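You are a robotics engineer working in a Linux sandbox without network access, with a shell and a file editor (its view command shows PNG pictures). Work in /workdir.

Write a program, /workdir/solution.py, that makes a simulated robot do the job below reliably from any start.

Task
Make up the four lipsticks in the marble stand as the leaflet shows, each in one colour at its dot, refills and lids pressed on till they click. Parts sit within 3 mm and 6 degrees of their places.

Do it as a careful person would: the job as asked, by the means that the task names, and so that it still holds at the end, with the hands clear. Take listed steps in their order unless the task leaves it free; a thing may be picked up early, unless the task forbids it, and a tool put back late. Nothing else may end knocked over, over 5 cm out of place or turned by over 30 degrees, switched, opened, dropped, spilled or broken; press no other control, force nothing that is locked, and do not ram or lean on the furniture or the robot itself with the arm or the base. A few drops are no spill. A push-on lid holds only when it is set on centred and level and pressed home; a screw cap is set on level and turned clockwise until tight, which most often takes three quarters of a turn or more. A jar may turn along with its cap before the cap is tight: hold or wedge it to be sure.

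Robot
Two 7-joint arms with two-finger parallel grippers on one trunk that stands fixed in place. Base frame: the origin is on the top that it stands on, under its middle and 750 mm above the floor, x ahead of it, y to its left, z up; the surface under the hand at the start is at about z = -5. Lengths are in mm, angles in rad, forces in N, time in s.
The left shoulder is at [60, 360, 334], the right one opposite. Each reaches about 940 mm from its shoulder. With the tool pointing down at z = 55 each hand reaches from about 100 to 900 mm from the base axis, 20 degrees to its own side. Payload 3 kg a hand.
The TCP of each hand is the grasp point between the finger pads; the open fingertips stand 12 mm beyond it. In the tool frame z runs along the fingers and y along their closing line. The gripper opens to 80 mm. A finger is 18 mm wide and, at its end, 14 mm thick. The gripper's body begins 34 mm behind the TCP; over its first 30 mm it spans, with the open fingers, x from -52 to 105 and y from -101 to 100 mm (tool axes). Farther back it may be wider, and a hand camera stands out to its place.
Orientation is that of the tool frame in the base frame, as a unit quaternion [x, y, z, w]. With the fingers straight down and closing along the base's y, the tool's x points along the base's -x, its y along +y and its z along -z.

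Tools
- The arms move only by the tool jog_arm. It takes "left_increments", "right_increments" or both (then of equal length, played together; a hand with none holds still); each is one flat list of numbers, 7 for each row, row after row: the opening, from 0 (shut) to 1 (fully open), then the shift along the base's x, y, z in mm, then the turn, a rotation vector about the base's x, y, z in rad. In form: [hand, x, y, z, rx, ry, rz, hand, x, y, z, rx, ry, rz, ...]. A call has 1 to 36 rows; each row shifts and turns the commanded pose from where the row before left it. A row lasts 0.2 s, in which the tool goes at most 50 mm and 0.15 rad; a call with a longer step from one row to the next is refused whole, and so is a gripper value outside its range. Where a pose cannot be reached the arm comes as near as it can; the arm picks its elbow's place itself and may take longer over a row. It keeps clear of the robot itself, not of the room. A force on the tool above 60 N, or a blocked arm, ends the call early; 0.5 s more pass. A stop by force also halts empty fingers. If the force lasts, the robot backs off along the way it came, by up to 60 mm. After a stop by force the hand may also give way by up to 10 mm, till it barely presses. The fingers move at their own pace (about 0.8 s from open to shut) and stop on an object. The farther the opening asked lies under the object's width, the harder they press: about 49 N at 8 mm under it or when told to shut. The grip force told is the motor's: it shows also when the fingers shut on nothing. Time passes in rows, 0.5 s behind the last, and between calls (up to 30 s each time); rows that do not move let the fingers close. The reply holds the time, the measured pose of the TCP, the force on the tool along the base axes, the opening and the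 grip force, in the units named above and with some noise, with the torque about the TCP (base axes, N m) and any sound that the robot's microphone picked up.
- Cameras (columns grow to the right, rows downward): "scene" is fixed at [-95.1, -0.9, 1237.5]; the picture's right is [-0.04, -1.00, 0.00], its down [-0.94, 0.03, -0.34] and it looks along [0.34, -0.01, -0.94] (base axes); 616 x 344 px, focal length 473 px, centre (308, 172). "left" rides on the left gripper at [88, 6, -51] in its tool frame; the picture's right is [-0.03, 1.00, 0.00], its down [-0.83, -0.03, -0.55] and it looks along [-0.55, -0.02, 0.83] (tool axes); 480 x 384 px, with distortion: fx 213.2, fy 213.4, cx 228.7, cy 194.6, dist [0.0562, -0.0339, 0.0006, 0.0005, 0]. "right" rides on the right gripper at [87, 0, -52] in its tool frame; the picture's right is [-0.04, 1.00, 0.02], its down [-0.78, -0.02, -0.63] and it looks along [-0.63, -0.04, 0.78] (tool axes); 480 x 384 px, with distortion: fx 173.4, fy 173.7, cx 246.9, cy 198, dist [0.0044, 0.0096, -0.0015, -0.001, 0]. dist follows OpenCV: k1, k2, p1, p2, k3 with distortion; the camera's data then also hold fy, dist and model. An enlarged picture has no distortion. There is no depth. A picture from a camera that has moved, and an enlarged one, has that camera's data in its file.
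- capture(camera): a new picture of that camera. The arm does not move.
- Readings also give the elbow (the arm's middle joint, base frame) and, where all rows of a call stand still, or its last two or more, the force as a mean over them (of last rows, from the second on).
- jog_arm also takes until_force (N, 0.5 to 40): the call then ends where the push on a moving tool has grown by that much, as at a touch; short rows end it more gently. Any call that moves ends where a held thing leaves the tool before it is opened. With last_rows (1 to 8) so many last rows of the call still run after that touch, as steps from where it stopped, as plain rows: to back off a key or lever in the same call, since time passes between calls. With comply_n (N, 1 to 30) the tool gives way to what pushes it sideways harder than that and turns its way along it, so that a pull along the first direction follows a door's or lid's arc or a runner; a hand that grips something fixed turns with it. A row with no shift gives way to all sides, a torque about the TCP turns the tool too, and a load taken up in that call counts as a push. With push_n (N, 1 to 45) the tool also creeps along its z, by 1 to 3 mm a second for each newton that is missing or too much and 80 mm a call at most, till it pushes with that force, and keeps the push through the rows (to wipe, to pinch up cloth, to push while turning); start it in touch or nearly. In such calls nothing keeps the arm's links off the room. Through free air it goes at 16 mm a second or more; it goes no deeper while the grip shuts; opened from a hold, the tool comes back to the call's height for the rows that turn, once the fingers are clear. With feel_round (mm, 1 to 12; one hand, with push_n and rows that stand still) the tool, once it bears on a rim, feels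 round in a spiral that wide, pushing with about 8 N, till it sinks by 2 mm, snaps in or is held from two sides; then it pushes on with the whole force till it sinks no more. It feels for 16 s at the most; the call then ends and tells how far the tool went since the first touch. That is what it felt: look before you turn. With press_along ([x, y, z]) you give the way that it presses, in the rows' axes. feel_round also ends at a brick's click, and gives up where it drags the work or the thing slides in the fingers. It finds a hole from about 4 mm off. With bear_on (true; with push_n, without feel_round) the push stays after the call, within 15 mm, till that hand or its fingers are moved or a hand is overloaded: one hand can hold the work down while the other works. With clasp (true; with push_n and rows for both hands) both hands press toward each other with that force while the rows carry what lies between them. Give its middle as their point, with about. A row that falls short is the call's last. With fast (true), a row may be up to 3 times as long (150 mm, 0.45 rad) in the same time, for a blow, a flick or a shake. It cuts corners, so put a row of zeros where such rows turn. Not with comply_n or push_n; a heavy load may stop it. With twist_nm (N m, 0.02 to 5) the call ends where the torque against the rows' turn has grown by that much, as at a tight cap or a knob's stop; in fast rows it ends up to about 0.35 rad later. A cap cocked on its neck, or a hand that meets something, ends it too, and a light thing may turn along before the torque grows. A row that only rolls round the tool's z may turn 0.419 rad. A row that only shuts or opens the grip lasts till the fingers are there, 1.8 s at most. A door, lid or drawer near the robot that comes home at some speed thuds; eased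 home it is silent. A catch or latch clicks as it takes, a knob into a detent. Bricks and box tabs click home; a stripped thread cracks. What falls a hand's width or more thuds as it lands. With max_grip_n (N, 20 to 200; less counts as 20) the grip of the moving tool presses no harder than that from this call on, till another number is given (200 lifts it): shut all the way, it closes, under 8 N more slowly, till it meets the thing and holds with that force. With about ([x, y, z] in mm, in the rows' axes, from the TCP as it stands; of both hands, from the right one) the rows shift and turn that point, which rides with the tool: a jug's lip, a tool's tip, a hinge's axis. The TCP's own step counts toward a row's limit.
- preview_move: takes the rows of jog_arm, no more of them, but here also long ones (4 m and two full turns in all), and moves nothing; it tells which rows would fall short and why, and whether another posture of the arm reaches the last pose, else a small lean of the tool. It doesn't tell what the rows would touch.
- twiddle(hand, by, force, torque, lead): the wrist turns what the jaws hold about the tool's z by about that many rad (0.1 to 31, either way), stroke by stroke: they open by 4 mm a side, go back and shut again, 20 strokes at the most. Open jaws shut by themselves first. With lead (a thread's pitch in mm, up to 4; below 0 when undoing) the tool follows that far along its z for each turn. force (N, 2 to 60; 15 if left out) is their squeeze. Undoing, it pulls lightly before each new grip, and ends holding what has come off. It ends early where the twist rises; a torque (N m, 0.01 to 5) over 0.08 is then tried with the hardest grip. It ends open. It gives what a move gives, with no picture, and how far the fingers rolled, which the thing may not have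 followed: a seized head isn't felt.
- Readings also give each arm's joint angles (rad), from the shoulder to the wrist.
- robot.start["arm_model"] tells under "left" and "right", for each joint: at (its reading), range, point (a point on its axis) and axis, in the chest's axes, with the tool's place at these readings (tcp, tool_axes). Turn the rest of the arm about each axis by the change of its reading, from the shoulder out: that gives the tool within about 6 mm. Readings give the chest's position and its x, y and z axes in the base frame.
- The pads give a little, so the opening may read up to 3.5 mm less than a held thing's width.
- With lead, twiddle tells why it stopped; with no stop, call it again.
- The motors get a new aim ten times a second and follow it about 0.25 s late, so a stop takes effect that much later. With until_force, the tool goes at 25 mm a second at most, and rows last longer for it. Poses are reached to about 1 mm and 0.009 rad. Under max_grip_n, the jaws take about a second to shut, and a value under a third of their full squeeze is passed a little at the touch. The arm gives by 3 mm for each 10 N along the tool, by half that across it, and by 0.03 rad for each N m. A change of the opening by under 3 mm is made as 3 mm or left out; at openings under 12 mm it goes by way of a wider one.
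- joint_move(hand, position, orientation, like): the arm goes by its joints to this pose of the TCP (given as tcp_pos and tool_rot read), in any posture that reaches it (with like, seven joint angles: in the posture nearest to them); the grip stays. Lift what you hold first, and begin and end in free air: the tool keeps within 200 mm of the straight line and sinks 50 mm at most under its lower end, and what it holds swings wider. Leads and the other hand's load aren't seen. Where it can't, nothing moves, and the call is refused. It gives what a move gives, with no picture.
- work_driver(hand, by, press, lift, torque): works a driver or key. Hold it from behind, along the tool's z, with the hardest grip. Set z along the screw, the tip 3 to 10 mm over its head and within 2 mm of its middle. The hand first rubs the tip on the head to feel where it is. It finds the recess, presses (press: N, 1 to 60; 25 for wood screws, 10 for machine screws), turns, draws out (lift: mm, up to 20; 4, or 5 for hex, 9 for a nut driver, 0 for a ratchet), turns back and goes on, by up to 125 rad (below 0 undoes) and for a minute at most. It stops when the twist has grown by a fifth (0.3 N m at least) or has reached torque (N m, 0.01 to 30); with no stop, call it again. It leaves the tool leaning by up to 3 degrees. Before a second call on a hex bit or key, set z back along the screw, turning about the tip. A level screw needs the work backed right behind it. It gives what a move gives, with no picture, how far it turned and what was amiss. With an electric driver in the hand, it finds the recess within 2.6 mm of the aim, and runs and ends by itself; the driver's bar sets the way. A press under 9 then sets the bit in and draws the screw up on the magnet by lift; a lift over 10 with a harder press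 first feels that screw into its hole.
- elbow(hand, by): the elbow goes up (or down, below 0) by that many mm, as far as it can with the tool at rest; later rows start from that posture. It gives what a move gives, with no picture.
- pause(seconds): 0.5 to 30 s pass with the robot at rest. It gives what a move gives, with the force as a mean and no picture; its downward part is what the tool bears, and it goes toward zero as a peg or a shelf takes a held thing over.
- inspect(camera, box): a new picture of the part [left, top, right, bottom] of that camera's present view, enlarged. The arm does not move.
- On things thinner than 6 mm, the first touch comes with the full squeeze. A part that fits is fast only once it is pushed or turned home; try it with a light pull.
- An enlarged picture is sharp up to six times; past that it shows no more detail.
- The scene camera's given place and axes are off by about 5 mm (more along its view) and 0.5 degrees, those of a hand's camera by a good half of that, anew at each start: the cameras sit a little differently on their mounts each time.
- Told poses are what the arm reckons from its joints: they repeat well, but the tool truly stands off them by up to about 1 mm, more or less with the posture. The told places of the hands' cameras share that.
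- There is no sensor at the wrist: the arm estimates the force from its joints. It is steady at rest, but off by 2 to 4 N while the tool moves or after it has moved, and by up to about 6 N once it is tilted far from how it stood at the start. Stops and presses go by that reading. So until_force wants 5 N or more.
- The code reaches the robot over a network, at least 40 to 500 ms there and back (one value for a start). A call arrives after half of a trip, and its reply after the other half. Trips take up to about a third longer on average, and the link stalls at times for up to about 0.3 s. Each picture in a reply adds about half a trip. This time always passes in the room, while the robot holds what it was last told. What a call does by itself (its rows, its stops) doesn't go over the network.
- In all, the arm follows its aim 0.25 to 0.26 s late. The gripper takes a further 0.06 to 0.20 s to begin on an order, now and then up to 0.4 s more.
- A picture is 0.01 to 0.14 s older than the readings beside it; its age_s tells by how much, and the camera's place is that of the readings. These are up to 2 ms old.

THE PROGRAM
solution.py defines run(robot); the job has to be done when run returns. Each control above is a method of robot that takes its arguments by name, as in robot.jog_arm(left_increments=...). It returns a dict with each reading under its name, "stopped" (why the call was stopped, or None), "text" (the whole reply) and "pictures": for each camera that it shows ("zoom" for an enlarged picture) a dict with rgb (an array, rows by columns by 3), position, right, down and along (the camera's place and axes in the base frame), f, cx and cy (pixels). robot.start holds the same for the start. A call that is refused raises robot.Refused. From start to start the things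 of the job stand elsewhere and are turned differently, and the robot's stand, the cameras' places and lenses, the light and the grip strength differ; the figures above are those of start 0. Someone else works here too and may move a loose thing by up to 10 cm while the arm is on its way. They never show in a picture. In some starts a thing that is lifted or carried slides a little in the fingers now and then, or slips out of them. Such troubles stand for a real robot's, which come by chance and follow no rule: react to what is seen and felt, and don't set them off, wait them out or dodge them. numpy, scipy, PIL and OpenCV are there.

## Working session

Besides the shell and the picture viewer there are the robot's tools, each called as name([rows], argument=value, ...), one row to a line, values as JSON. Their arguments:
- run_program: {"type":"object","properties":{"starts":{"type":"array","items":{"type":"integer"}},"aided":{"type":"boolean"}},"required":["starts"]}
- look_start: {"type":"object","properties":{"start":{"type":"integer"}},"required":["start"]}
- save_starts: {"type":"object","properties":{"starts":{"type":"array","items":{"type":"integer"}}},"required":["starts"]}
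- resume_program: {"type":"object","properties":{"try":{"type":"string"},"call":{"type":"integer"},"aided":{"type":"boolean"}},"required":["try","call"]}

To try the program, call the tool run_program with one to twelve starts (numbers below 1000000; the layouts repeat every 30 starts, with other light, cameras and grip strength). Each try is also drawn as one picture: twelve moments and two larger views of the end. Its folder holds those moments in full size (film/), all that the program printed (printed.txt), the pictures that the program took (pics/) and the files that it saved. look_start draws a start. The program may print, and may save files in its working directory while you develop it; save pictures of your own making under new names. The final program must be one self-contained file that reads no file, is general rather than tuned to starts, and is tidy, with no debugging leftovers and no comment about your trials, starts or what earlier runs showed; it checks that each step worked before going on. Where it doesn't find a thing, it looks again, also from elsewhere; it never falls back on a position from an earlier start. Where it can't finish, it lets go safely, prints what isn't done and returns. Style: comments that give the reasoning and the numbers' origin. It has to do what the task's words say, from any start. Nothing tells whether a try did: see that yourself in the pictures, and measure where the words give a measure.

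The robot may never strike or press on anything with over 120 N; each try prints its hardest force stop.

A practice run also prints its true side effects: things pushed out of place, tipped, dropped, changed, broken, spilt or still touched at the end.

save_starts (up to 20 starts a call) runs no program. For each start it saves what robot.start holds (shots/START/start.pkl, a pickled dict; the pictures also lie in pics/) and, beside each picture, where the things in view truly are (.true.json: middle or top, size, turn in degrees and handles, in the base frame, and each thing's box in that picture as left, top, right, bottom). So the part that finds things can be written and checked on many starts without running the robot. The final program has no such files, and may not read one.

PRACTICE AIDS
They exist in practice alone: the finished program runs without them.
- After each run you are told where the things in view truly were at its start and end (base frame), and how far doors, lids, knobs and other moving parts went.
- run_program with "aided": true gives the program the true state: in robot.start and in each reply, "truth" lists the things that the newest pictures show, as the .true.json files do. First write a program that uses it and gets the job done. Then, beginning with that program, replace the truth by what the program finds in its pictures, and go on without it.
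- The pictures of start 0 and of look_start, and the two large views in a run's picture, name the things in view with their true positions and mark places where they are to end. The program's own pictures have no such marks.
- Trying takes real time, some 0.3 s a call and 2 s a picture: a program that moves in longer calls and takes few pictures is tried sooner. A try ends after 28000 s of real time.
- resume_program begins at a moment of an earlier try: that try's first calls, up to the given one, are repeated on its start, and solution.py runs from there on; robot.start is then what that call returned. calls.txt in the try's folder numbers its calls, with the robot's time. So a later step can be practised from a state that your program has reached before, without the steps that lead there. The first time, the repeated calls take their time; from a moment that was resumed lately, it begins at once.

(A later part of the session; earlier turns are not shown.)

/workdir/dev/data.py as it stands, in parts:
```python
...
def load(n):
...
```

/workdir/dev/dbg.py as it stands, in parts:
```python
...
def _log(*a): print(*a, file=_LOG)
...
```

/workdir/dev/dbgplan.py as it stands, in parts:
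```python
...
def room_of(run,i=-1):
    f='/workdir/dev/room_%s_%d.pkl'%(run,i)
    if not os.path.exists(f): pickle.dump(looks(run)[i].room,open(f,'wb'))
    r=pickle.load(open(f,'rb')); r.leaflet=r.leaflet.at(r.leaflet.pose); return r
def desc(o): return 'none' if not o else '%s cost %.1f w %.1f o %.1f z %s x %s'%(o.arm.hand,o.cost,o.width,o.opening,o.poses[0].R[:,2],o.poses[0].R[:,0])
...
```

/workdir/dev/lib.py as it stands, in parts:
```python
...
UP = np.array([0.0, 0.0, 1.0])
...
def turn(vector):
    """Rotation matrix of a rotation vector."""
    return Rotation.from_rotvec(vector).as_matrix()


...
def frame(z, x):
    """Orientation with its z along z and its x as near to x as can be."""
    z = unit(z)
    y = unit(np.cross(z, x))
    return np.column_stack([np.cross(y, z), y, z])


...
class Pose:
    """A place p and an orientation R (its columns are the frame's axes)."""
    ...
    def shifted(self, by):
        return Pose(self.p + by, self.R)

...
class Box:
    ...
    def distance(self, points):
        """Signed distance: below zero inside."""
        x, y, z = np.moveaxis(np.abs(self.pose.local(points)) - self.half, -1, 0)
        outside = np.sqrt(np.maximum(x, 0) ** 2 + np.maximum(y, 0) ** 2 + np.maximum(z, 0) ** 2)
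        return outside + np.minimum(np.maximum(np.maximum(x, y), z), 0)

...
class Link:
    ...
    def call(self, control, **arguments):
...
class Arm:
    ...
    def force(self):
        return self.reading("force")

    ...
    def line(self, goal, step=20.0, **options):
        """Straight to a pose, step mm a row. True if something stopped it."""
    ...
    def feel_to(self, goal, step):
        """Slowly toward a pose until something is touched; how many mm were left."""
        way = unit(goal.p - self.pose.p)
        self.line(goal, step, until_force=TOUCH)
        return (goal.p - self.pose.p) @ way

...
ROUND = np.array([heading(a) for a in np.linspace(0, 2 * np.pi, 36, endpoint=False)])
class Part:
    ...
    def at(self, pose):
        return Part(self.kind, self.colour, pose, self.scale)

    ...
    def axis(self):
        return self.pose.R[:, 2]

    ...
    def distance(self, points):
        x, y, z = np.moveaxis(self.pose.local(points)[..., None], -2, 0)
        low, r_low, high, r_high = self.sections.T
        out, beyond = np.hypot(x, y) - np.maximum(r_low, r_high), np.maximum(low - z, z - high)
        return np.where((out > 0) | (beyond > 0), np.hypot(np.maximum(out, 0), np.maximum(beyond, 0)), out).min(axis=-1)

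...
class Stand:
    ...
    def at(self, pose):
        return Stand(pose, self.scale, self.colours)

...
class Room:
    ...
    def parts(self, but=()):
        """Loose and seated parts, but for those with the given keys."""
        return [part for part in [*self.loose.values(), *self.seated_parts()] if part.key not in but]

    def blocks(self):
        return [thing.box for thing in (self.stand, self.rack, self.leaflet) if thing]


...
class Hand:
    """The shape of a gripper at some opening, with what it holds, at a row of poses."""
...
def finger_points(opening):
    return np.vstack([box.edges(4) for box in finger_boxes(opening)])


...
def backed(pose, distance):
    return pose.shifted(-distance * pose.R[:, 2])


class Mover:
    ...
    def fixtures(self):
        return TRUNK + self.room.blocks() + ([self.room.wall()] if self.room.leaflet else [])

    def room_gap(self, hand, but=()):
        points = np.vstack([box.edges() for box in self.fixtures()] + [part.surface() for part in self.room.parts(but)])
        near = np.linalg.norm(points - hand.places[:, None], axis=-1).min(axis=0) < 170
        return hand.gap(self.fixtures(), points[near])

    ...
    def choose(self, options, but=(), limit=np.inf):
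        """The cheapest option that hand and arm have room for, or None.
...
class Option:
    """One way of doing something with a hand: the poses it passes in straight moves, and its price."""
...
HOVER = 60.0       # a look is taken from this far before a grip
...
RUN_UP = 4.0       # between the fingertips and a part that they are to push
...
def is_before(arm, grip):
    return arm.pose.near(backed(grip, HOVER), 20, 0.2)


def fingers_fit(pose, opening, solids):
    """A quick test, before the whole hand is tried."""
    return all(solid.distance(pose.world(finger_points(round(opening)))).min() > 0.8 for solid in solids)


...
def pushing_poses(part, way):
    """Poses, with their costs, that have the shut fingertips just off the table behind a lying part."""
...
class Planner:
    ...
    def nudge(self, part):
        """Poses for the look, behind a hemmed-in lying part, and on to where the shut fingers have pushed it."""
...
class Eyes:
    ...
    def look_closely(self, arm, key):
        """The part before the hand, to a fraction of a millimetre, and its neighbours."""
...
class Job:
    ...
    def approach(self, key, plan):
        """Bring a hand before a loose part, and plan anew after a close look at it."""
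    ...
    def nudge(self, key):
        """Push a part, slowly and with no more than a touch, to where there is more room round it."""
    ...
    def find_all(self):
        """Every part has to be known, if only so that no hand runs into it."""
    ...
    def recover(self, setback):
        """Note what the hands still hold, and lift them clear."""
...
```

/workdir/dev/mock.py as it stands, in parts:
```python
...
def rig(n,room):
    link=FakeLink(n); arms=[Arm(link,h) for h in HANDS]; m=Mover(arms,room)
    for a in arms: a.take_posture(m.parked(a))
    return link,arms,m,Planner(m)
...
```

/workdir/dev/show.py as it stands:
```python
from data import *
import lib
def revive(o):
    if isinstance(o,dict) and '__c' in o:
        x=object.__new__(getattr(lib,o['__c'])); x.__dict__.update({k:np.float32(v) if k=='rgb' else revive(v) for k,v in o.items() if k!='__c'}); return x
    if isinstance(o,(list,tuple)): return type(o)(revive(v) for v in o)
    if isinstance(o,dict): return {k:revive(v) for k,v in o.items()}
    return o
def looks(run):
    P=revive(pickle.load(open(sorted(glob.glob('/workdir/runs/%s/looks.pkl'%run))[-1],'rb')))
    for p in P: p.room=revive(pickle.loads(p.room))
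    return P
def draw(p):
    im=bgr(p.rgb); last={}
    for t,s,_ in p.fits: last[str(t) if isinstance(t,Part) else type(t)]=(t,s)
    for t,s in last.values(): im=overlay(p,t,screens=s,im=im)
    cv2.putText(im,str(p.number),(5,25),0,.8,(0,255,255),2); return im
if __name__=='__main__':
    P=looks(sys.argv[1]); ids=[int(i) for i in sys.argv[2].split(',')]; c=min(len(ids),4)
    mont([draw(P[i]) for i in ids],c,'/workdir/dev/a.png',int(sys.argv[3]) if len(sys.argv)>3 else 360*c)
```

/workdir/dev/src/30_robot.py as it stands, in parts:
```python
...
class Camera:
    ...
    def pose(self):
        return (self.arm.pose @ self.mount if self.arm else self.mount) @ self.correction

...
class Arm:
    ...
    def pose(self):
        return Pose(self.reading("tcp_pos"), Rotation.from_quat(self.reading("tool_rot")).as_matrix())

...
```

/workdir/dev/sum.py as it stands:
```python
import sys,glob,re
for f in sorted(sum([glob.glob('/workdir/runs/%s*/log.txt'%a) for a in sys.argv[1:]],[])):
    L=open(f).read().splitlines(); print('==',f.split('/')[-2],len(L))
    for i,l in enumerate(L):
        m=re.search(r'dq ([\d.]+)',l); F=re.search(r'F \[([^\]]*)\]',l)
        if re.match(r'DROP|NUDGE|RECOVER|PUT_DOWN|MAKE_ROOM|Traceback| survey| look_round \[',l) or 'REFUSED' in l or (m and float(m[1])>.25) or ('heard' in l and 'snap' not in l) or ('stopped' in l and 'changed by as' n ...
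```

View /workdir/dev/a.png

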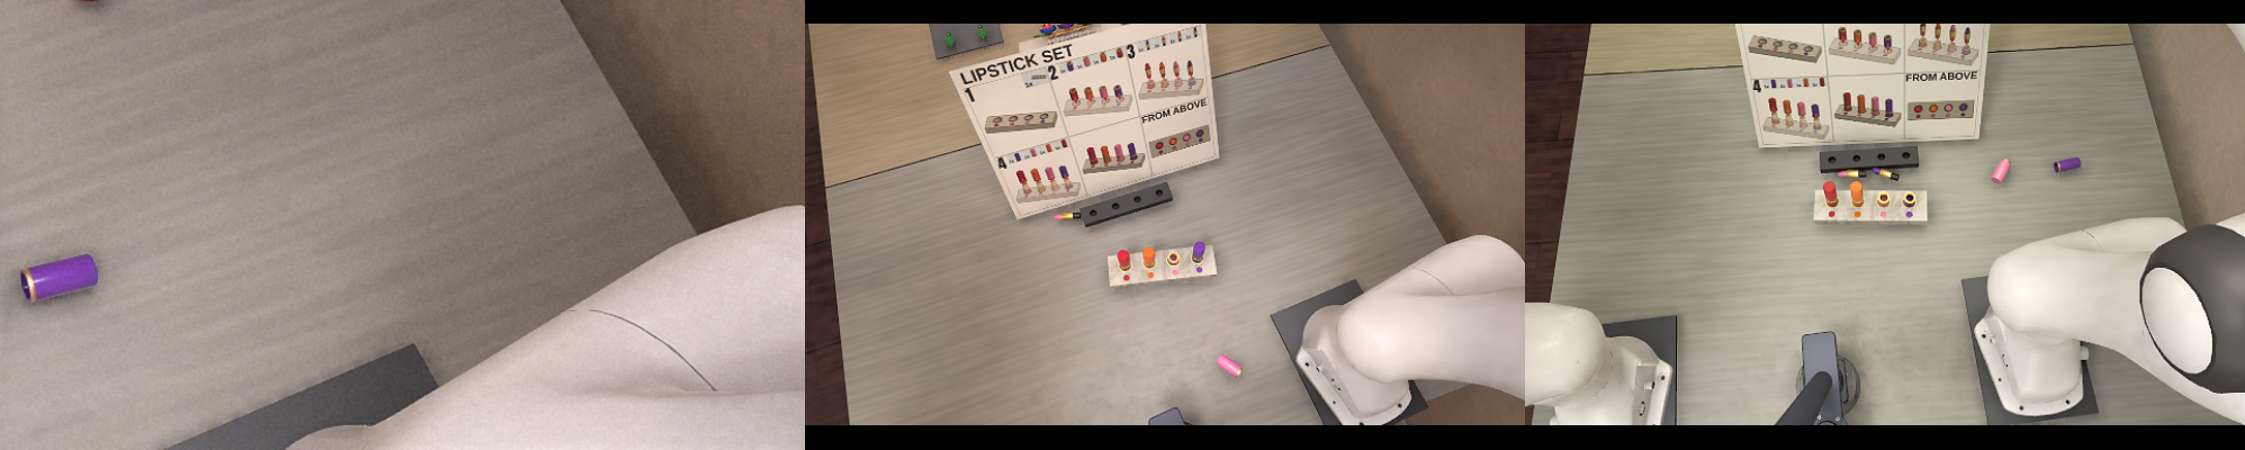

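```bash
cd /workdir/dev && cat > u5.py <<'E'
from dbgplan import *
for run,keys in (('043_start12',[('refill',2)]),('043_start7',[('refill',2),('refill',3)])):
    room=room_of(run); room.seated={k for k in room.seated if k[0]!='lid'}
    link,arms,m,pl=rig(int(run.split('start')[1]),room)
    for key in keys:
        part=room.loose[key]; print(run,part,part.middle,part.axis, 'nudge',desc(pl.nudge(part)))
        surface=part.surface()
        solids=[s for s in m.fixtures()+room.parts([key]) if s.distance(part.middle)<220]
        gaps=lambda sh: np.array([s.distance(surface+sh).min() for s in solids])
        print(' gaps',gaps(0))
        ways=[*ROUND,*(side*b.pose.R[:,0] for b in room.blocks() for side in (-1,1))]
        for way in ways:
            length=25
            pen=min((gaps(step*way)-np.minimum(gaps(0),2)).min() for step in np.arange(length,0,-12))
            C=collections.Counter(); bestgap=-99
            for start,cost in pushing_poses(part,way):
                poses=[backed(start,HOVER),*map(start.shifted,np.linspace(0,(length+RUN_UP)*way,5))]
                if not all(fingers_fit(p,3,solids) for p in poses[1::2]): C['fing']+=1; continue
                g=m.room_gap(Hand(arms[0],[p.p for p in poses],[p.R for p in poses],3),[key]).min(); bestgap=max(bestgap,g)
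                C['ok' if g>=1 else 'body']+=1
            if C['ok'] or C['body']: print('  way',way,'pen %.1f'%pen,dict(C),'%.1f'%bestgap)
E
python3 u5.py; grep -n "def finger_boxes" -B12 -A14 src/30_robot.py; grep -n "self.body" -B2 -A6 src/30_robot.py
```

```text
043_start12 pink refill [503.06  38.71   1.73] [0.3  0.95 0.  ] nudge none
 gaps [107.78   2.8   21.25 133.76 166.07 139.61 171.71]
  way [1. 0. 0.] pen -4.2 {'body': 304, 'fing': 22, 'ok': 34} 12.3
  way [0.98 0.17 0.  ] pen -3.7 {'body': 234, 'fing': 109, 'ok': 17} 8.9
  way [0.94 0.34 0.  ] pen -2.9 {'fing': 230, 'body': 122, 'ok': 8} 4.0
  way [0.87 0.5  0.  ] pen -1.4 {'fing': 337, 'body': 23} 0.4
  way [-0.17  0.98  0.  ] pen 1.8 {'fing': 358, 'body': 2} -9.9
  way [-0.5  -0.87  0.  ] pen -11.3 {'fing': 318, 'body': 32, 'ok': 10} 5.4
  way [-0.34 -0.94  0.  ] pen -11.3 {'body': 166, 'fing': 171, 'ok': 23} 12.9
  way [-0.17 -0.98  0.  ] pen -11.3 {'body': 308, 'fing': 24, 'ok': 28} 20.9
  way [-0. -1.  0.] pen -11.3 {'body': 314, 'ok': 42, 'fing': 4} 21.0
  way [ 0.17 -0.98  0.  ] pen -11.3 {'body': 313, 'ok': 47} 25.3
  way [ 0.34 -0.94  0.  ] pen -8.4 {'body': 313, 'ok': 47} 21.2
  way [ 0.5  -0.87  0.  ] pen -7.8 {'body': 312, 'ok': 48} 19.0
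  way [ 0.64 -0.77  0.  ] pen -6.4 {'body': 315, 'ok': 44, 'fing': 1} 18.3
  way [ 0.77 -0.64  0.  ] pen -4.7 {'body': 317, 'fing': 8, 'ok': 35} 15.4
  way [ 0.87 -0.5   0.  ] pen -3.2 {'body': 320, 'fing': 9, 'ok': 31} 13.0
  way [ 0.94 -0.34  0.  ] pen -3.5 {'body': 323, 'ok': 28, 'fing': 9} 11.9
  way [ 0.98 -0.17  0.  ] pen -4.1 {'body': 330, 'fing': 14, 'ok': 16} 13.4
  way [-0.27 -0.96  0.  ] pen -11.3 {'body': 226, 'fing': 106, 'ok': 28} 15.3
  way [-0.06 -1.   -0.  ] pen -11.3 {'body': 314, 'ok': 40, 'fing': 6} 22.0
  way [-0.06 -1.    0.  ] pen -11.3 {'body': 314, 'ok': 40, 'fing': 6} 22.1
043_start7 pink refill [396.36 -83.94   0.72] [0.13 0.99 0.  ] nudge none
 gaps [33.86  1.09 61.4   9.86 50.47 45.97 58.36 92.17 58.21 53.79]
  way [0.94 0.34 0.  ] pen -10.6 {'fing': 356, 'body': 3, 'ok': 1} 1.3
  way [0.87 0.5  0.  ] pen -10.6 {'fing': 354, 'body': 5, 'ok': 1} 1.1
  way [0.77 0.64 0.  ] pen -10.6 {'fing': 350, 'body': 9, 'ok': 1} 1.4
  way [0.64 0.77 0.  ] pen -10.6 {'fing': 322, 'body': 32, 'ok': 6} 5.7
  way [0.5  0.87 0.  ] pen -10.1 {'fing': 309, 'body': 43, 'ok': 8} 4.5
  way [0.34 0.94 0.  ] pen -7.2 {'fing': 342, 'body': 16, 'ok': 2} 4.2
  way [-0. -1.  0.] pen -6.7 {'fing': 330, 'body': 27, 'ok': 3} 3.2
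  way [ 0.17 -0.98  0.  ] pen -5.8 {'fing': 324, 'body': 31, 'ok': 5} 4.3
  way [ 0.34 -0.94  0.  ] pen -9.9 {'fing': 323, 'body': 31, 'ok': 6} 4.2
  way [ 0.5  -0.87  0.  ] pen -10.6 {'fing': 338, 'body': 18, 'ok': 4} 2.6
  way [ 0.77 -0.64  0.  ] pen -10.6 {'fing': 354, 'body': 6} 0.9
  way [-0.14 -0.99  0.  ] pen -7.1 {'fing': 351, 'body': 9} 0.9
  way [-0.06 -1.   -0.  ] pen -6.9 {'fing': 334, 'body': 24, 'ok': 2} 4.0
  way [-0.08 -1.    0.  ] pen -6.6 {'fing': 342, 'body': 16, 'ok': 2} 3.3
043_start7 purple refill [ 388.63 -149.13    0.72] [0.45 0.89 0.  ] nudge none
 gaps [ 29.23   1.33  60.21  11.   179.03  92.97  62.17  45.    45.45  99.58  69.28]
  way [1. 0. 0.] pen -10.8 {'body': 9, 'fing': 350, 'ok': 1} 1.6
  way [0.77 0.64 0.  ] pen -10.8 {'fing': 348, 'ok': 3, 'body': 9} 2.2
  way [0.64 0.77 0.  ] pen -10.8 {'fing': 291, 'body': 55, 'ok': 14} 9.5
  way [0.5  0.87 0.  ] pen -10.8 {'fing': 229, 'body': 106, 'ok': 25} 8.9
  way [0.34 0.94 0.  ] pen -7.2 {'fing': 210, 'body': 128, 'ok': 22} 11.3
  way [0.17 0.98 0.  ] pen -5.5 {'fing': 256, 'body': 87, 'ok': 17} 11.5
  way [0. 1. 0.] pen -6.5 {'fing': 328, 'ok': 8, 'body': 24} 7.7
  way [ 0.17 -0.98  0.  ] pen -5.8 {'fing': 350, 'body': 9, 'ok': 1} 2.3
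  way [ 0.34 -0.94  0.  ] pen -9.9 {'fing': 328, 'body': 29, 'ok': 3} 3.0
  way [ 0.5  -0.87  0.  ] pen -10.8 {'fing': 331, 'body': 23, 'ok': 6} 4.4
  way [ 0.64 -0.77  0.  ] pen -10.8 {'fing': 338, 'body': 20, 'ok': 2} 2.4
  way [ 0.77 -0.64  0.  ] pen -10.8 {'fing': 332, 'body': 20, 'ok': 8} 3.7
  way [ 0.87 -0.5   0.  ] pen -10.8 {'fing': 338, 'body': 19, 'ok': 3} 1.6
  way [ 0.98 -0.17  0.  ] pen -10.8 {'fing': 354, 'body': 6} -7.9
  way [ 0.14  0.99 -0.  ] pen -6.4 {'fing': 275, 'body': 69, 'ok': 16} 11.5
  way [0.06 1.   0.  ] pen -7.4 {'fing': 290, 'body': 53, 'ok': 17} 11.6
  way [ 0.08  1.   -0.  ] pen -7.3 {'fing': 280, 'body': 64, 'ok': 16} 11.6
143-        self.robot, self.readings, self.clicked = robot, dict(robot.start), False
144-
145-    def call(self, control, **arguments):
146-        try:
147-            reply = getattr(self.robot, control)(**arguments)
148-        except self.robot.Refused as refusal:
149-            raise Setback(f"{control} was refused: {refusal}") from None
150-        self.readings.update(reply)
151-        self.clicked |= bool(re.search(r"^heard.*(snap|click)", reply["text"], re.MULTILINE))
152-        return reply
153-
154-
155:def finger_boxes(opening):
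156-    """Each finger: its 18 x 14 mm end, and the two steps in which it thickens toward the body."""
157-    steps = ((PAD_HALF, 0, 14, -6, FINGERTIP), (9.5, 5, 19, -16, -6), (10.5, 8, 27, -34, -16))
158-    return [Box.between((-x, side * (opening / 2 + inner), back), (x, side * (opening / 2 + outer), front))
159-            for side in (-1, 1) for x, inner, outer, back, front in steps]
160-
161-
162-def as_load(part, tool):
163-    """A part in the tool's frame after the pads have centred it and, unless it is far askew, swung it into line."""
164-    load = part.at(tool.inverse() @ part.pose)
165-    if abs(load.axis[1]) > 0.15:
166-        return load.at(load.pose.shifted(-load.middle * [0, 1, 0]))
167-    return load.at(Pose(load.pose.p * [1, 0, 1], frame_about(load.axis * [1, 0, 1])))
168-
169-
177-        # The body is slim at its front and widens toward the wrist. Its told span in x comes from a
178-        # small block on one side and, on the other, the camera: a cube behind its lens, on a stalk.
179:        self.body = [Box.between((-22, -102, -70), (22, 102, -34)),
180-                     Box.between((-45, -102, -145), (34, 102, -70)),
181-                     Box.between((-52, -16, -82), (-30, 16, -45)),
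182-                     Box(lens.shifted(-18 * lens.R[:, 2]), (20, 19, 19)),
183-                     Box.between((34, lens.p[1] - 9, -108), (85, lens.p[1] + 9, -68))]
184:        self.body_points = np.vstack([box.edges(12) for box in self.body])
185-        self.load = None       # the held part, in the tool's frame
186-        self.aim = self.pose   # the commanded pose, from which rows count
187-
188-    def reading(self, name):
189-        return np.array(self.link.readings[f"{self.hand}_{name}"], float)
190-
--
211-
212-    def blinds(self):
213:        return finger_boxes(self.opening) + self.body[:1]
214-
215-    def jog(self, shift, spin, rows, rest=0, **options):
216-        """Equal rows, then some at rest. True if the call was stopped early."""
217-        grip = self.asked_opening / FULL_OPENING
218-        numbers = [grip, *(shift / max(rows, 1)), *(spin / max(rows, 1))] * rows + [grip, 0, 0, 0, 0, 0, 0] * rest
219-        reply = self.link.call("jog_arm", **{f"{self.hand}_increments": [float(n) for n in numbers]}, **options)
```

```bash
cd /workdir/dev && sed -n 213,287p src/30_robot.py; cat build.sh; cat upturn.py; cat drops.py
```

```text
        return finger_boxes(self.opening) + self.body[:1]

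    def jog(self, shift, spin, rows, rest=0, **options):
        """Equal rows, then some at rest. True if the call was stopped early."""
        grip = self.asked_opening / FULL_OPENING
        numbers = [grip, *(shift / max(rows, 1)), *(spin / max(rows, 1))] * rows + [grip, 0, 0, 0, 0, 0, 0] * rest
        reply = self.link.call("jog_arm", **{f"{self.hand}_increments": [float(n) for n in numbers]}, **options)
        # After a touch, the commanded pose lies as far along the rows as the tool got.
        done = (self.pose.p - self.aim.p) @ shift / max(shift @ shift, 1) if reply["stopped"] else 1
        self.aim = Pose(self.aim.p + done * shift, turn(np.clip(done, 0, 1) * spin) @ self.aim.R)
        if "now the measured" in reply["text"]:
            self.aim = self.pose
        return bool(reply["stopped"])

    def line(self, goal, step=20.0, **options):
        """Straight to a pose, step mm a row. True if something stopped it."""
        shift, spin = goal.p - self.aim.p, turn_between(self.aim.R, goal.R)
        rows = max(np.linalg.norm(shift) / step, np.linalg.norm(spin) / 0.1, 1)
        stopped = self.jog(shift, spin, min(int(np.ceil(rows)), 33), **options)
        if not self.pose.near(self.aim, 4, 0.05):   # so that the next move makes up for it
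            self.aim = self.pose
        return stopped

    def feel_to(self, goal, step):
        """Slowly toward a pose until something is touched; how many mm were left."""
        way = unit(goal.p - self.pose.p)
        self.line(goal, step, until_force=TOUCH)
        return (goal.p - self.pose.p) @ way

    def feel_for_hole(self):
        """What is held stands on a rim: let it circle under a light push until it sinks in."""
        if not self.jog(np.zeros(3), np.zeros(3), 0, rest=5, push_n=12, feel_round=4, press_along=[0, 0, -1]):
            self.aim = self.pose.shifted(-2.4 * UP)   # it still pushes with 8 N, and the arm gives 3 mm for 10

    def set_opening(self, opening, squeeze=200):
        self.asked_opening = float(np.clip(opening, 0, FULL_OPENING))
        self.jog(np.zeros(3), np.zeros(3), 0, rest=2, max_grip_n=squeeze)

    def let_go(self, opening):
        opening = min(opening, FULL_OPENING)
        for _ in range(3):   # the fingers can be late in starting
            if abs(self.opening - opening) > 2 or abs(self.asked_opening - opening) > 2:
                self.set_opening(opening)
        self.load = None

    def close_on(self, part, span, squeeze=200):
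        """Shut the fingers; if they meet something no wider than the span, the part is the load."""
        for _ in range(3):
            before = self.opening
            self.set_opening(0, squeeze)
            if before - self.opening < 0.5:
                break
        if THINNEST < self.opening < span + 2:
            self.load = as_load(part, self.pose)

    def take_posture(self, joints):
        """By the joints; where that is refused, along the same way in short straight moves."""
        places, axes, _ = self.kinematics.forward(np.linspace(self.joints, joints, 4)[1:])
        try:
            stopped = self.link.call("joint_move", hand=self.hand, position=places[-1].tolist(), like=joints.tolist(),
                                     orientation=Rotation.from_matrix(axes[-1]).as_quat().tolist())["stopped"]
            self.aim = self.pose if stopped else Pose(places[-1], axes[-1])
        except Setback:
            stopped = any(self.line(Pose(*pose), 30.0) for pose in zip(places, axes))
        self.check_hold()
        if stopped or not self.pose.near(Pose(places[-1], axes[-1]), 10, 0.1):
            raise Setback(f"the {self.hand} arm was held up on its way")

    def check_hold(self):
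        if self.load and "left the tool" in self.link.readings["text"]:
            self.jog(np.zeros(3), np.zeros(3), 0, rest=8)   # in a gentle grip, empty fingers take over a second to shut
        if self.load and self.opening < THINNEST:
            part = self.load
            self.let_go(FULL_OPENING / 2)
            raise Setback(f"the {part} has slipped out of the {self.hand} hand")
#!/bin/sh
cd /workdir && cat dev/src/*.py > dev/lib.py && cat dev/lib.py $@ > solution.py && python3 -c "import ast;ast.parse(open('solution.py').read())"

# ---- test harness: puts parts on other faces first (never part of the final program)
_work = Job.work
def _w2(self):
    G = globals(); cw, sg, lw = G['crosswise_grips'], G['standing_grips'], G['lengthwise_grips']
    G['crosswise_grips'] = lambda part, leans: [g for g in cw(part, np.radians([36, -36, 42, -42])) if g.pose.R[:, 2] @ part.axis > 0.57 and part.pose.local(g.pose.p)[2] < 10 and g.squeeze == 200]
    G['standing_grips'] = lambda part, leans: sg(part, np.radians([54, -54, 48, -48]))
    G['lengthwise_grips'] = lambda part, leans: []
    self.find_all()
    fp = Planner.free_place; Planner.free_place = _fp
    def move(key):
        if key not in self.room.loose or not self.planner.grasp(self.room.loose[key]): return False
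        try:
            self.pick(key); self.put_down(next(a for a in self.arms if a.load)); return True
        except Setback as e: self.recover(e); return False
    n = 0
    for c in range(4):
        if n < 2 and abs(self.room.loose['lid', c].axis[2]) < .3: n += move(('lid', c))
    n = 0
    for c in (3, 2, 1, 0):
        if n < 3 and move(('case', c)):
            n += 1
            if n < 3: move(('case', c))
    G['crosswise_grips'], G['standing_grips'], G['lengthwise_grips'] = cw, sg, lw
    Planner.free_place = fp
    self.mover.park(*self.arms)
    _log('DROPPED', sorted((x['name'][9:], tuple(x['centre']), x['tilt']) for x in self.link.call('capture', camera='scene')['truth'] if x['name'][9:] in ('lid', 'case')))
    self.room.loose.clear(); self.stale = True
    _work(self)
Job.work = _w2
def _fp(self, arm):
    """Poses over and at a place on the table with room all round the held part."""
    load, room = arm.load, self.room
    spots = np.array(list(itertools.product(range(180, 520, 20), range(-320, 321, 20), [room.table + 10])))
    free = np.min([solid.distance(spots) for solid in self.mover.fixtures() + room.parts()], axis=0)
    free = np.minimum(free, room.leaflet.box.distance(spots) - 45)
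    costs = 6 * ramp(free, 75, 35) + np.linalg.norm(spots - arm.pose.p, axis=1) / 300 + 2 * ramp(spots[:, 0], 300, 150)
    options = []
    for k, yaw in itertools.product([k for k in np.argsort(costs)[:60:3] if free[k] > 35], YAWS[::2]):
        axes = downward(spots[k], yaw).R
        axis = axes @ load.axis
        # A case or lid is stood on its foot if the hand can lean that far; a slim refill only if it is upright.
        stands = axis[2] > 0.85 if load.kind == "refill" else not -0.85 < axis[2] < 0.45
        axis = -UP if axis[2] < 0 else unit(axis * [1, 1, 0])
        middle = [*spots[k, :2], room.table + (load.length / 2 if axis[2] else load.radius)]
        pose = setting_down(load, middle - axis * load.length / 2, axis, axes)
        pose = pose.shifted(UP * max(room.table + 1.5 - Hand(arm, pose.p, pose.R, arm.opening + 12).lowest()[0], 0))
        options.append(Option(arm, [pose.shifted(75 * UP), pose], costs[k], arm.opening, (6.0,)))
    return self.mover.choose(options)



# ---- test harness: lets parts fall on purpose (never part of the final program)
_R = np.random.default_rng(); _D = [0]
def _drop(arm, p):
    other = _J['job'].mover.partner(arm)
    if arm.load and not other.load and _D[0] < 7 and _R.random() < p:
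        _D[0] += 1; _log('DROP', arm.load, arm.pose.p); o = arm.opening
        arm.set_opening(o + 14); arm.link.call('pause', seconds=1.0)
        if arm.pose.p[2] < 150: arm.line(arm.pose.shifted(25 * UP))
        arm.set_opening(0); arm.set_opening(0)
        t = arm.link.call('capture', camera='scene').get('truth', []) + arm.link.call('capture', camera=arm.hand).get('truth', [])
        _log('DROPPED', sorted({(x['name'][9:], tuple(x['centre']), x['tilt']) for x in t if x['name'][9:] == arm.load.kind}))
        arm.check_hold()
_tp = Arm.take_posture
def _tp2(self, j):
    _tp(self, j); r = _J['job'].room
    if self.load: _drop(self, 0.3 if min(b.distance(self.pose.p * [1, 1, 0]) for b in r.blocks()) < 40 else 0.02)
Arm.take_posture = _tp2
_pk = Job.pick
def _pk2(self, key):
    _pk(self, key)
    for a in self.arms: _drop(a, 0.25 if key[0] == 'refill' else 0.06)
Job.pick = _pk2
```

```bash
cd /workdir/dev && grep -n "TIP_REACH\|^TOUCH\|^FINGERTIP\|^PAD_HALF" src/* | head; cat > drag.py <<'E'

# ---- test harness: drags lying parts from above (never part of the final program)
def _w3(self):
    self.find_all()
    def true(part):
        t=[x for x in self.link.call('capture',camera=arm.hand)['truth'] if x['name'][9:]==part.kind]
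        x=min(t,key=lambda x:np.linalg.norm(np.array(x['centre'])-part.middle)); return np.array(x['centre']),x['turn']
    keys=[k for k,p in self.room.loose.items() if abs(p.axis[2])<.3 and k[0]=='refill']+[k for k,p in self.room.loose.items() if abs(p.axis[2])<.3 and k[0]=='lid'][:2]
    for key in keys:
      for yaw,wy,opening,lean in ((90,0,0,0),(0,180,0,0),(45,0,0,0),(90,180,0,12),(0,90,10,0),(90,20,0,0),(0,180,0,24)):
       try:
        if key not in self.room.loose: break
        def plan(part):
            way=turn(UP*np.radians(wy))@part.axis
            axes=turn(UP*np.radians(yaw))@frame(-UP,part.axis)
            opts=[]
            for flip in (0,np.pi):
                ax=turn(UP*flip)@axes@turn([0,np.radians(lean),0])
                pts=finger_points(3)@ax.T; low=pts[pts[:,2]<pts[:,2].min()+0.3].mean(axis=0)
                start=Pose(part.middle+part.radius*UP-low,ax)
                if min(s.distance(part.surface()+30*way).min() for s in self.mover.fixtures()+self.room.parts([key]))<2: return None
                opts+=[Option(a,[backed(start,HOVER),start,start.shifted(30*way)],-is_before(a,start),plays=(max(opening,3)/2,)) for a in self.arms]
            return self.mover.choose(opts,[key])
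        o=self.approach(key,plan); arm=o.arm; part=self.room.loose[key]; _,start,end=o.poses
        b,tb=true(part)
        arm.line(start.shifted(8*UP),12.0)
        arm.feel_to(start.shifted(-5*UP),1.2); f=arm.force.copy(); z=arm.pose.p[2]-start.p[2]
        arm.line(arm.aim.shifted(end.p-start.p),3.0); f2=arm.force.copy(); z2=arm.pose.p[2]-start.p[2]
        arm.line(backed(arm.pose,HOVER),10.0)
        self.room.loose[key]=part=part.at(part.pose.shifted(end.p-start.p))
        a,ta=true(part)
        _log('DROPPED',part,(yaw,wy,opening,lean),'asked',end.p-start.p,'got',a-b,'turn',ta-tb,'z %.1f %.1f'%(z,z2),f,f2)
        self.eyes.look_closely(arm,key)
       except Setback as e: self.recover(e)
Job.work=_w3
E
./build.sh dev/dbg.py dev/drag.py
```

```text
src/30_robot.py:6:FINGERTIP = 12.0    # the fingertips stand this far beyond the TCP
src/30_robot.py:7:PAD_HALF = 9.0      # half a finger's width
src/30_robot.py:9:TOUCH = 7.0         # N; the force reading drifts by up to 4 N in a move
src/80_eyes.py:7:TIP_REACH = FINGERTIP + 0.4                               # the TCP over a surface when a touch stops it
src/80_eyes.py:139:        spot = self.room.stand.pose.world([0, -8, TIP_REACH])
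src/80_eyes.py:148:        top = arm.pose.p[2] - TIP_REACH
src/90_job.py:119:        touching, opening = Pose(top + TIP_REACH * UP, frame(-UP, arm.pose.R[:, 0])), arm.opening
```

run_program(starts=[0,12], aided=true)

```text
start 0: the program crashed; ended at 72 s after 41 calls; force stops 0; side effects: none; picture: runs/044_start0/film.png
truly, at the start (base frame, mm): lipstick stand middle [320.0, -38.0, 6.0], turned -69.0 degrees; lipstick case middle [354.0, 224.0, 12.0], turned -46.0 degrees; lipstick case middle [416.0, 150.0, 12.0], turned 28.0 degrees; lipstick case middle [310.0, 134.0, 12.0], turned 16.0 degrees; lipstick case middle [352.0, -266.0, 12.0], turned 116.0 degrees; lipstick refill middle [423.0, -17.0, 28.0], turned -28.0 degrees; lipstick lid middle [496.0, 242.0, 6.0], turned 39.0 degrees; lipstick refill middle [471.0, -130.0, 3.0], turned -4.0 degrees; lipstick lid middle [428.0, -193.0, 6.0], turned -85.0 degrees; lipstick refill middle [423.0, 207.0, 3.0], turned 86.0 degrees; lipstick lid middle [247.0, -169.0, 6.0], turned 52.0 degrees; lipstick refill middle [423.0, 31.0, 28.0], turned -125.0 degrees; lipstick lid middle [286.0, -307.0, 6.0], turned 98.0 degrees; leaflet middle [620.0, -41.0, 119.0], turned -90.0 degrees; refill rack middle [423.0, 7.0, 5.0], turned -90.0 degrees
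truly, at the end (base frame, mm): lipstick stand middle [320.0, -38.0, 6.0], turned -69.0 degrees; lipstick case middle [354.0, 224.0, 12.0], turned -46.0 degrees; lipstick case middle [416.0, 150.0, 12.0], turned 28.0 degrees; lipstick case middle [310.0, 134.0, 12.0], turned 16.0 degrees; lipstick case middle [352.0, -266.0, 12.0], turned 116.0 degrees; lipstick refill middle [423.0, -17.0, 28.0], turned -28.0 degrees; lipstick lid middle [496.0, 242.0, 6.0], turned 39.0 degrees; lipstick refill middle [471.0, -130.0, 3.0], turned -4.0 degrees; lipstick lid middle [428.0, -193.0, 6.0], turned -85.0 degrees; lipstick refill middle [423.0, 207.0, 3.0], turned 86.0 degrees; lipstick lid middle [247.0, -169.0, 6.0], turned 52.0 degrees; lipstick refill middle [423.0, 31.0, 28.0], turned -125.0 degrees; lipstick lid middle [286.0, -307.0, 6.0], turned 98.0 degrees
Traceback (most recent call last):
  File "solution.py", line 2294, in run
    try: _run(robot)
         ~~~~^^^^^^^
  File "solution.py", line 2237, in run
    job.work()
    ~~~~~~~~^^
  File "solution.py", line 2320, in _w3
    o=self.approach(key,plan); arm=o.arm; part=self.room.loose[key]; _,start,end=o.poses
  File "solution.py", line 1958, in approach
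    option = plan(self.room.loose[key])
  File "solution.py", line 2318, in plan
    opts+=[Option(a,[backed(start,HOVER),start,start.shifted(30*way)],-is_before(a,start),plays=(max(opening,3)/2,)) for a in self.arms]
                                                                      ^^^^^^^^^^^^^^^^^^^
TypeError: The numpy boolean negative, the `-` operator, is not supported, use the `~` operator or the logical_not function instead.

start 12: the program crashed; ended at 64 s after 42 calls; force stops 0; side effects: none; picture: runs/044_start12/film.png
truly, at the start (base frame, mm): lipstick stand middle [326.0, -101.0, 5.0], turned -106.0 degrees; lipstick case middle [457.0, 106.0, 11.0], turned 137.0 degrees; lipstick case middle [373.0, 40.0, 11.0], turned 148.0 degrees; lipstick case middle [429.0, 44.0, 11.0], turned -26.0 degrees; lipstick case middle [471.0, 183.0, 11.0], turned 45.0 degrees; lipstick refill middle [419.0, -25.0, 2.0], turned -108.0 degrees; lipstick lid middle [482.0, -376.0, 5.0], turned 162.0 degrees; lipstick refill middle [414.0, -134.0, 2.0], turned 100.0 degrees; lipstick lid middle [404.0, -204.0, 5.0], turned -93.0 degrees; lipstick refill middle [479.0, 41.0, 2.0], turned 155.0 degrees; lipstick lid middle [103.0, -146.0, 5.0], turned 32.0 degrees; lipstick refill middle [447.0, -117.0, 2.0], turned -97.0 degrees; lipstick lid middle [283.0, -258.0, 5.0], turned -98.0 degrees; leaflet middle [626.0, -95.0, 136.0], turned -93.0 degrees; refill rack middle [480.0, -86.0, 3.0], turned -93.0 degrees
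truly, at the end (base frame, mm): lipstick stand middle [326.0, -100.0, 5.0], turned -106.0 degrees; lipstick case middle [457.0, 106.0, 11.0], turned 137.0 degrees; lipstick case middle [373.0, 40.0, 11.0], turned 148.0 degrees; lipstick case middle [429.0, 44.0, 11.0], turned -26.0 degrees; lipstick case middle [471.0, 183.0, 11.0], turned 45.0 degrees; lipstick refill middle [419.0, -25.0, 2.0], turned -108.0 degrees; lipstick lid middle [482.0, -376.0, 5.0], turned 162.0 degrees; lipstick refill middle [414.0, -134.0, 2.0], turned 100.0 degrees; lipstick lid middle [404.0, -204.0, 5.0], turned -93.0 degrees; lipstick refill middle [479.0, 41.0, 2.0], turned 155.0 degrees; lipstick lid middle [103.0, -146.0, 5.0], turned 32.0 degrees; lipstick refill middle [447.0, -117.0, 2.0], turned -97.0 degrees; lipstick lid middle [283.0, -258.0, 5.0], turned -98.0 degrees
Traceback (most recent call last):
  File "solution.py", line 2294, in run
    try: _run(robot)
         ~~~~^^^^^^^
  File "solution.py", line 2237, in run
    job.work()
    ~~~~~~~~^^
  File "solution.py", line 2320, in _w3
    o=self.approach(key,plan); arm=o.arm; part=self.room.loose[key]; _,start,end=o.poses
  File "solution.py", line 1958, in approach
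    option = plan(self.room.loose[key])
  File "solution.py", line 2318, in plan
    opts+=[Option(a,[backed(start,HOVER),start,start.shifted(30*way)],-is_before(a,start),plays=(max(opening,3)/2,)) for a in self.arms]
                                                                      ^^^^^^^^^^^^^^^^^^^
TypeError: The numpy boolean negative, the `-` operator, is not supported, use the `~` operator or the logical_not function instead.
```

```bash
cd /workdir/dev && python3 sum.py 044 | cut -c1-200 | sed 's/  */ /g'
```

```text
== 044_start0 55
27 #31 54s joi r [312. -30.5 133. ] F [0.5 0.6 0.4] o 80.0 dq 0.40 
40 Traceback (most recent call last):
== 044_start12 56
32 #35 52s joi r [317. -97. 99.2] F [0. 0.3 1.2] o 0.0 dq 0.26 
41 Traceback (most recent call last):
```

```bash
cd /workdir/dev && sed -i 's/,-is_before(a,start)/,1.0-is_before(a,start)/' drag.py && ./build.sh dev/dbg.py dev/drag.py && python3 -c "
import json;print(json.load(open('/workdir/shots/0/pics/000_scene.true.json'))[:2] if isinstance(json.load(open('/workdir/shots/0/pics/000_scene.true.json')),list) else list(json.load(open('/workdir/shots/0/pics/000_scene.true.json')).items())[:1])" | cut -c1-600
```

```text
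[('time_s', 0.0)]
```

```bash
cd /workdir/dev && python3 -c "
import json;d=json.load(open('/workdir/shots/0/pics/000_scene.true.json'));print(d.keys());print([v[5] for v in d.values() if isinstance(v,list) and len(v)>5])" | cut -c1-600
```

```text
dict_keys(['time_s', 'things'])
[{'name': 'lipstick refill', 'centre': [423.0, -17.0, 28.0], 'size': [17.0, 17.0, 54.0], 'yaw': -28.0, 'tilt': 0, 'foot_top_z': [1.0, 54.0], 'box': [298, 144, 304, 153]}]
```

```bash
cd /workdir/dev && sed -i "s/x\['turn'\]/x['yaw']/" drag.py && ./build.sh dev/dbg.py dev/drag.py && grep -c "1.0-is_before" drag.py
```

```text
1
```

run_program(starts=[0,12], aided=true)

```text
start 0: the program ran to its end; ended at 551 s after 309 calls; force stops 0; side effects: none; picture: runs/045_start0/film.png
truly, at the start (base frame, mm): lipstick stand middle [320.0, -38.0, 6.0], turned -69.0 degrees; lipstick case middle [354.0, 224.0, 12.0], turned -46.0 degrees; lipstick case middle [416.0, 150.0, 12.0], turned 28.0 degrees; lipstick case middle [310.0, 134.0, 12.0], turned 16.0 degrees; lipstick case middle [352.0, -266.0, 12.0], turned 116.0 degrees; lipstick refill middle [423.0, -17.0, 28.0], turned -28.0 degrees; lipstick lid middle [496.0, 242.0, 6.0], turned 39.0 degrees; lipstick refill middle [471.0, -130.0, 3.0], turned -4.0 degrees; lipstick lid middle [428.0, -193.0, 6.0], turned -85.0 degrees; lipstick refill middle [423.0, 207.0, 3.0], turned 86.0 degrees; lipstick lid middle [247.0, -169.0, 6.0], turned 52.0 degrees; lipstick refill middle [423.0, 31.0, 28.0], turned -125.0 degrees; lipstick lid middle [286.0, -307.0, 6.0], turned 98.0 degrees; leaflet middle [620.0, -41.0, 119.0], turned -90.0 degrees; refill rack middle [423.0, 7.0, 5.0], turned -90.0 degrees
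truly, at the end (base frame, mm): lipstick stand middle [320.0, -38.0, 6.0], turned -69.0 degrees; lipstick case middle [354.0, 224.0, 12.0], turned -46.0 degrees; lipstick case middle [416.0, 150.0, 12.0], turned 28.0 degrees; lipstick case middle [310.0, 134.0, 12.0], turned 16.0 degrees; lipstick case middle [352.0, -266.0, 12.0], turned 116.0 degrees; lipstick refill middle [423.0, -17.0, 28.0], turned -28.0 degrees; lipstick lid middle [497.0, 235.0, 6.0], turned -52.0 degrees; lipstick refill middle [472.0, -146.0, 3.0], turned -94.0 degrees; lipstick lid middle [394.0, -210.0, 6.0], turned -174.0 degrees; lipstick refill middle [444.0, 211.0, 3.0], turned -6.0 degrees; lipstick lid middle [247.0, -169.0, 6.0], turned 52.0 degrees; lipstick refill middle [423.0, 31.0, 28.0], turned -125.0 degrees; lipstick lid middle [286.0, -307.0, 6.0], turned 98.0 degrees
Setback: there is no room for a hand at the orange refill.
Setback: the orange refill is not where it was.
Setback: there is no room for a hand at the orange refill.
Setback: there is no room for a hand at the orange refill.
Setback: the orange refill is not where it was.
Setback: there is no room for a hand at the pink refill.
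Setback: there is no room for a hand at the pink refill.
Setback: the pink refill is not where it was.
Setback: there is no room for a hand at the red lid.
Setback: there is no room for a hand at the red lid.
Setback: there is no room for a hand at the red lid.
Not in place: red case, orange case, pink case, purple case, red refill, orange refill, pink refill, purple refill, red lid, orange lid, pink lid, purple lid.

start 12: the program ran to its end; ended at 581 s after 372 calls; force stops 0; side effects: none; picture: runs/045_start12/film.png
truly, at the start (base frame, mm): lipstick stand middle [326.0, -101.0, 5.0], turned -106.0 degrees; lipstick case middle [457.0, 106.0, 11.0], turned 137.0 degrees; lipstick case middle [373.0, 40.0, 11.0], turned 148.0 degrees; lipstick case middle [429.0, 44.0, 11.0], turned -26.0 degrees; lipstick case middle [471.0, 183.0, 11.0], turned 45.0 degrees; lipstick refill middle [419.0, -25.0, 2.0], turned -108.0 degrees; lipstick lid middle [482.0, -376.0, 5.0], turned 162.0 degrees; lipstick refill middle [414.0, -134.0, 2.0], turned 100.0 degrees; lipstick lid middle [404.0, -204.0, 5.0], turned -93.0 degrees; lipstick refill middle [479.0, 41.0, 2.0], turned 155.0 degrees; lipstick lid middle [103.0, -146.0, 5.0], turned 32.0 degrees; lipstick refill middle [447.0, -117.0, 2.0], turned -97.0 degrees; lipstick lid middle [283.0, -258.0, 5.0], turned -98.0 degrees; leaflet middle [626.0, -95.0, 136.0], turned -93.0 degrees; refill rack middle [480.0, -86.0, 3.0], turned -93.0 degrees
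truly, at the end (base frame, mm): lipstick stand middle [326.0, -100.0, 5.0], turned -106.0 degrees; lipstick case middle [457.0, 106.0, 11.0], turned 137.0 degrees; lipstick case middle [373.0, 40.0, 11.0], turned 148.0 degrees; lipstick case middle [429.0, 44.0, 11.0], turned -26.0 degrees; lipstick case middle [471.0, 183.0, 11.0], turned 45.0 degrees; lipstick refill middle [420.0, -25.0, 2.0], turned -21.0 degrees; lipstick lid middle [479.0, -390.0, 4.0], turned -109.0 degrees; lipstick refill middle [415.0, -132.0, 2.0], turned 7.0 degrees; lipstick lid middle [429.0, -217.0, 5.0], turned -4.0 degrees; lipstick refill middle [480.0, 44.0, 2.0], turned 155.0 degrees; lipstick lid middle [103.0, -146.0, 5.0], turned 32.0 degrees; lipstick refill middle [448.0, -116.0, 2.0], turned -7.0 degrees; lipstick lid middle [283.0, -258.0, 5.0], turned -98.0 degrees
Setback: there is no room for a hand at the purple refill.
Setback: there is no room for a hand at the purple refill.
Setback: there is no room for a hand at the purple refill.
Setback: there is no room for a hand at the purple refill.
Setback: there is no room for a hand at the purple refill.
Setback: there is no room for a hand at the orange refill.
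Setback: there is no room for a hand at the orange refill.
Setback: the orange refill is not where it was.
Setback: there is no room for a hand at the red refill.
Setback: there is no room for a hand at the red refill.
Setback: the red refill is not where it was.
Setback: there is no room for a hand at the pink refill.
Setback: there is no room for a hand at the pink refill.
Setback: there is no room for a hand at the pink refill.
Setback: there is no room for a hand at the pink refill.
Setback: there is no room for a hand at the pink refill.
Setback: there is no room for a hand at the red lid.
Setback: there is no room for a hand at the red lid.
Setback: there is no room for a hand at the orange lid.
Not in place: red case, orange case, pink case, purple case, red refill, orange refill, pink refill, purple refill, red lid, orange lid, pink lid, purple lid.
```

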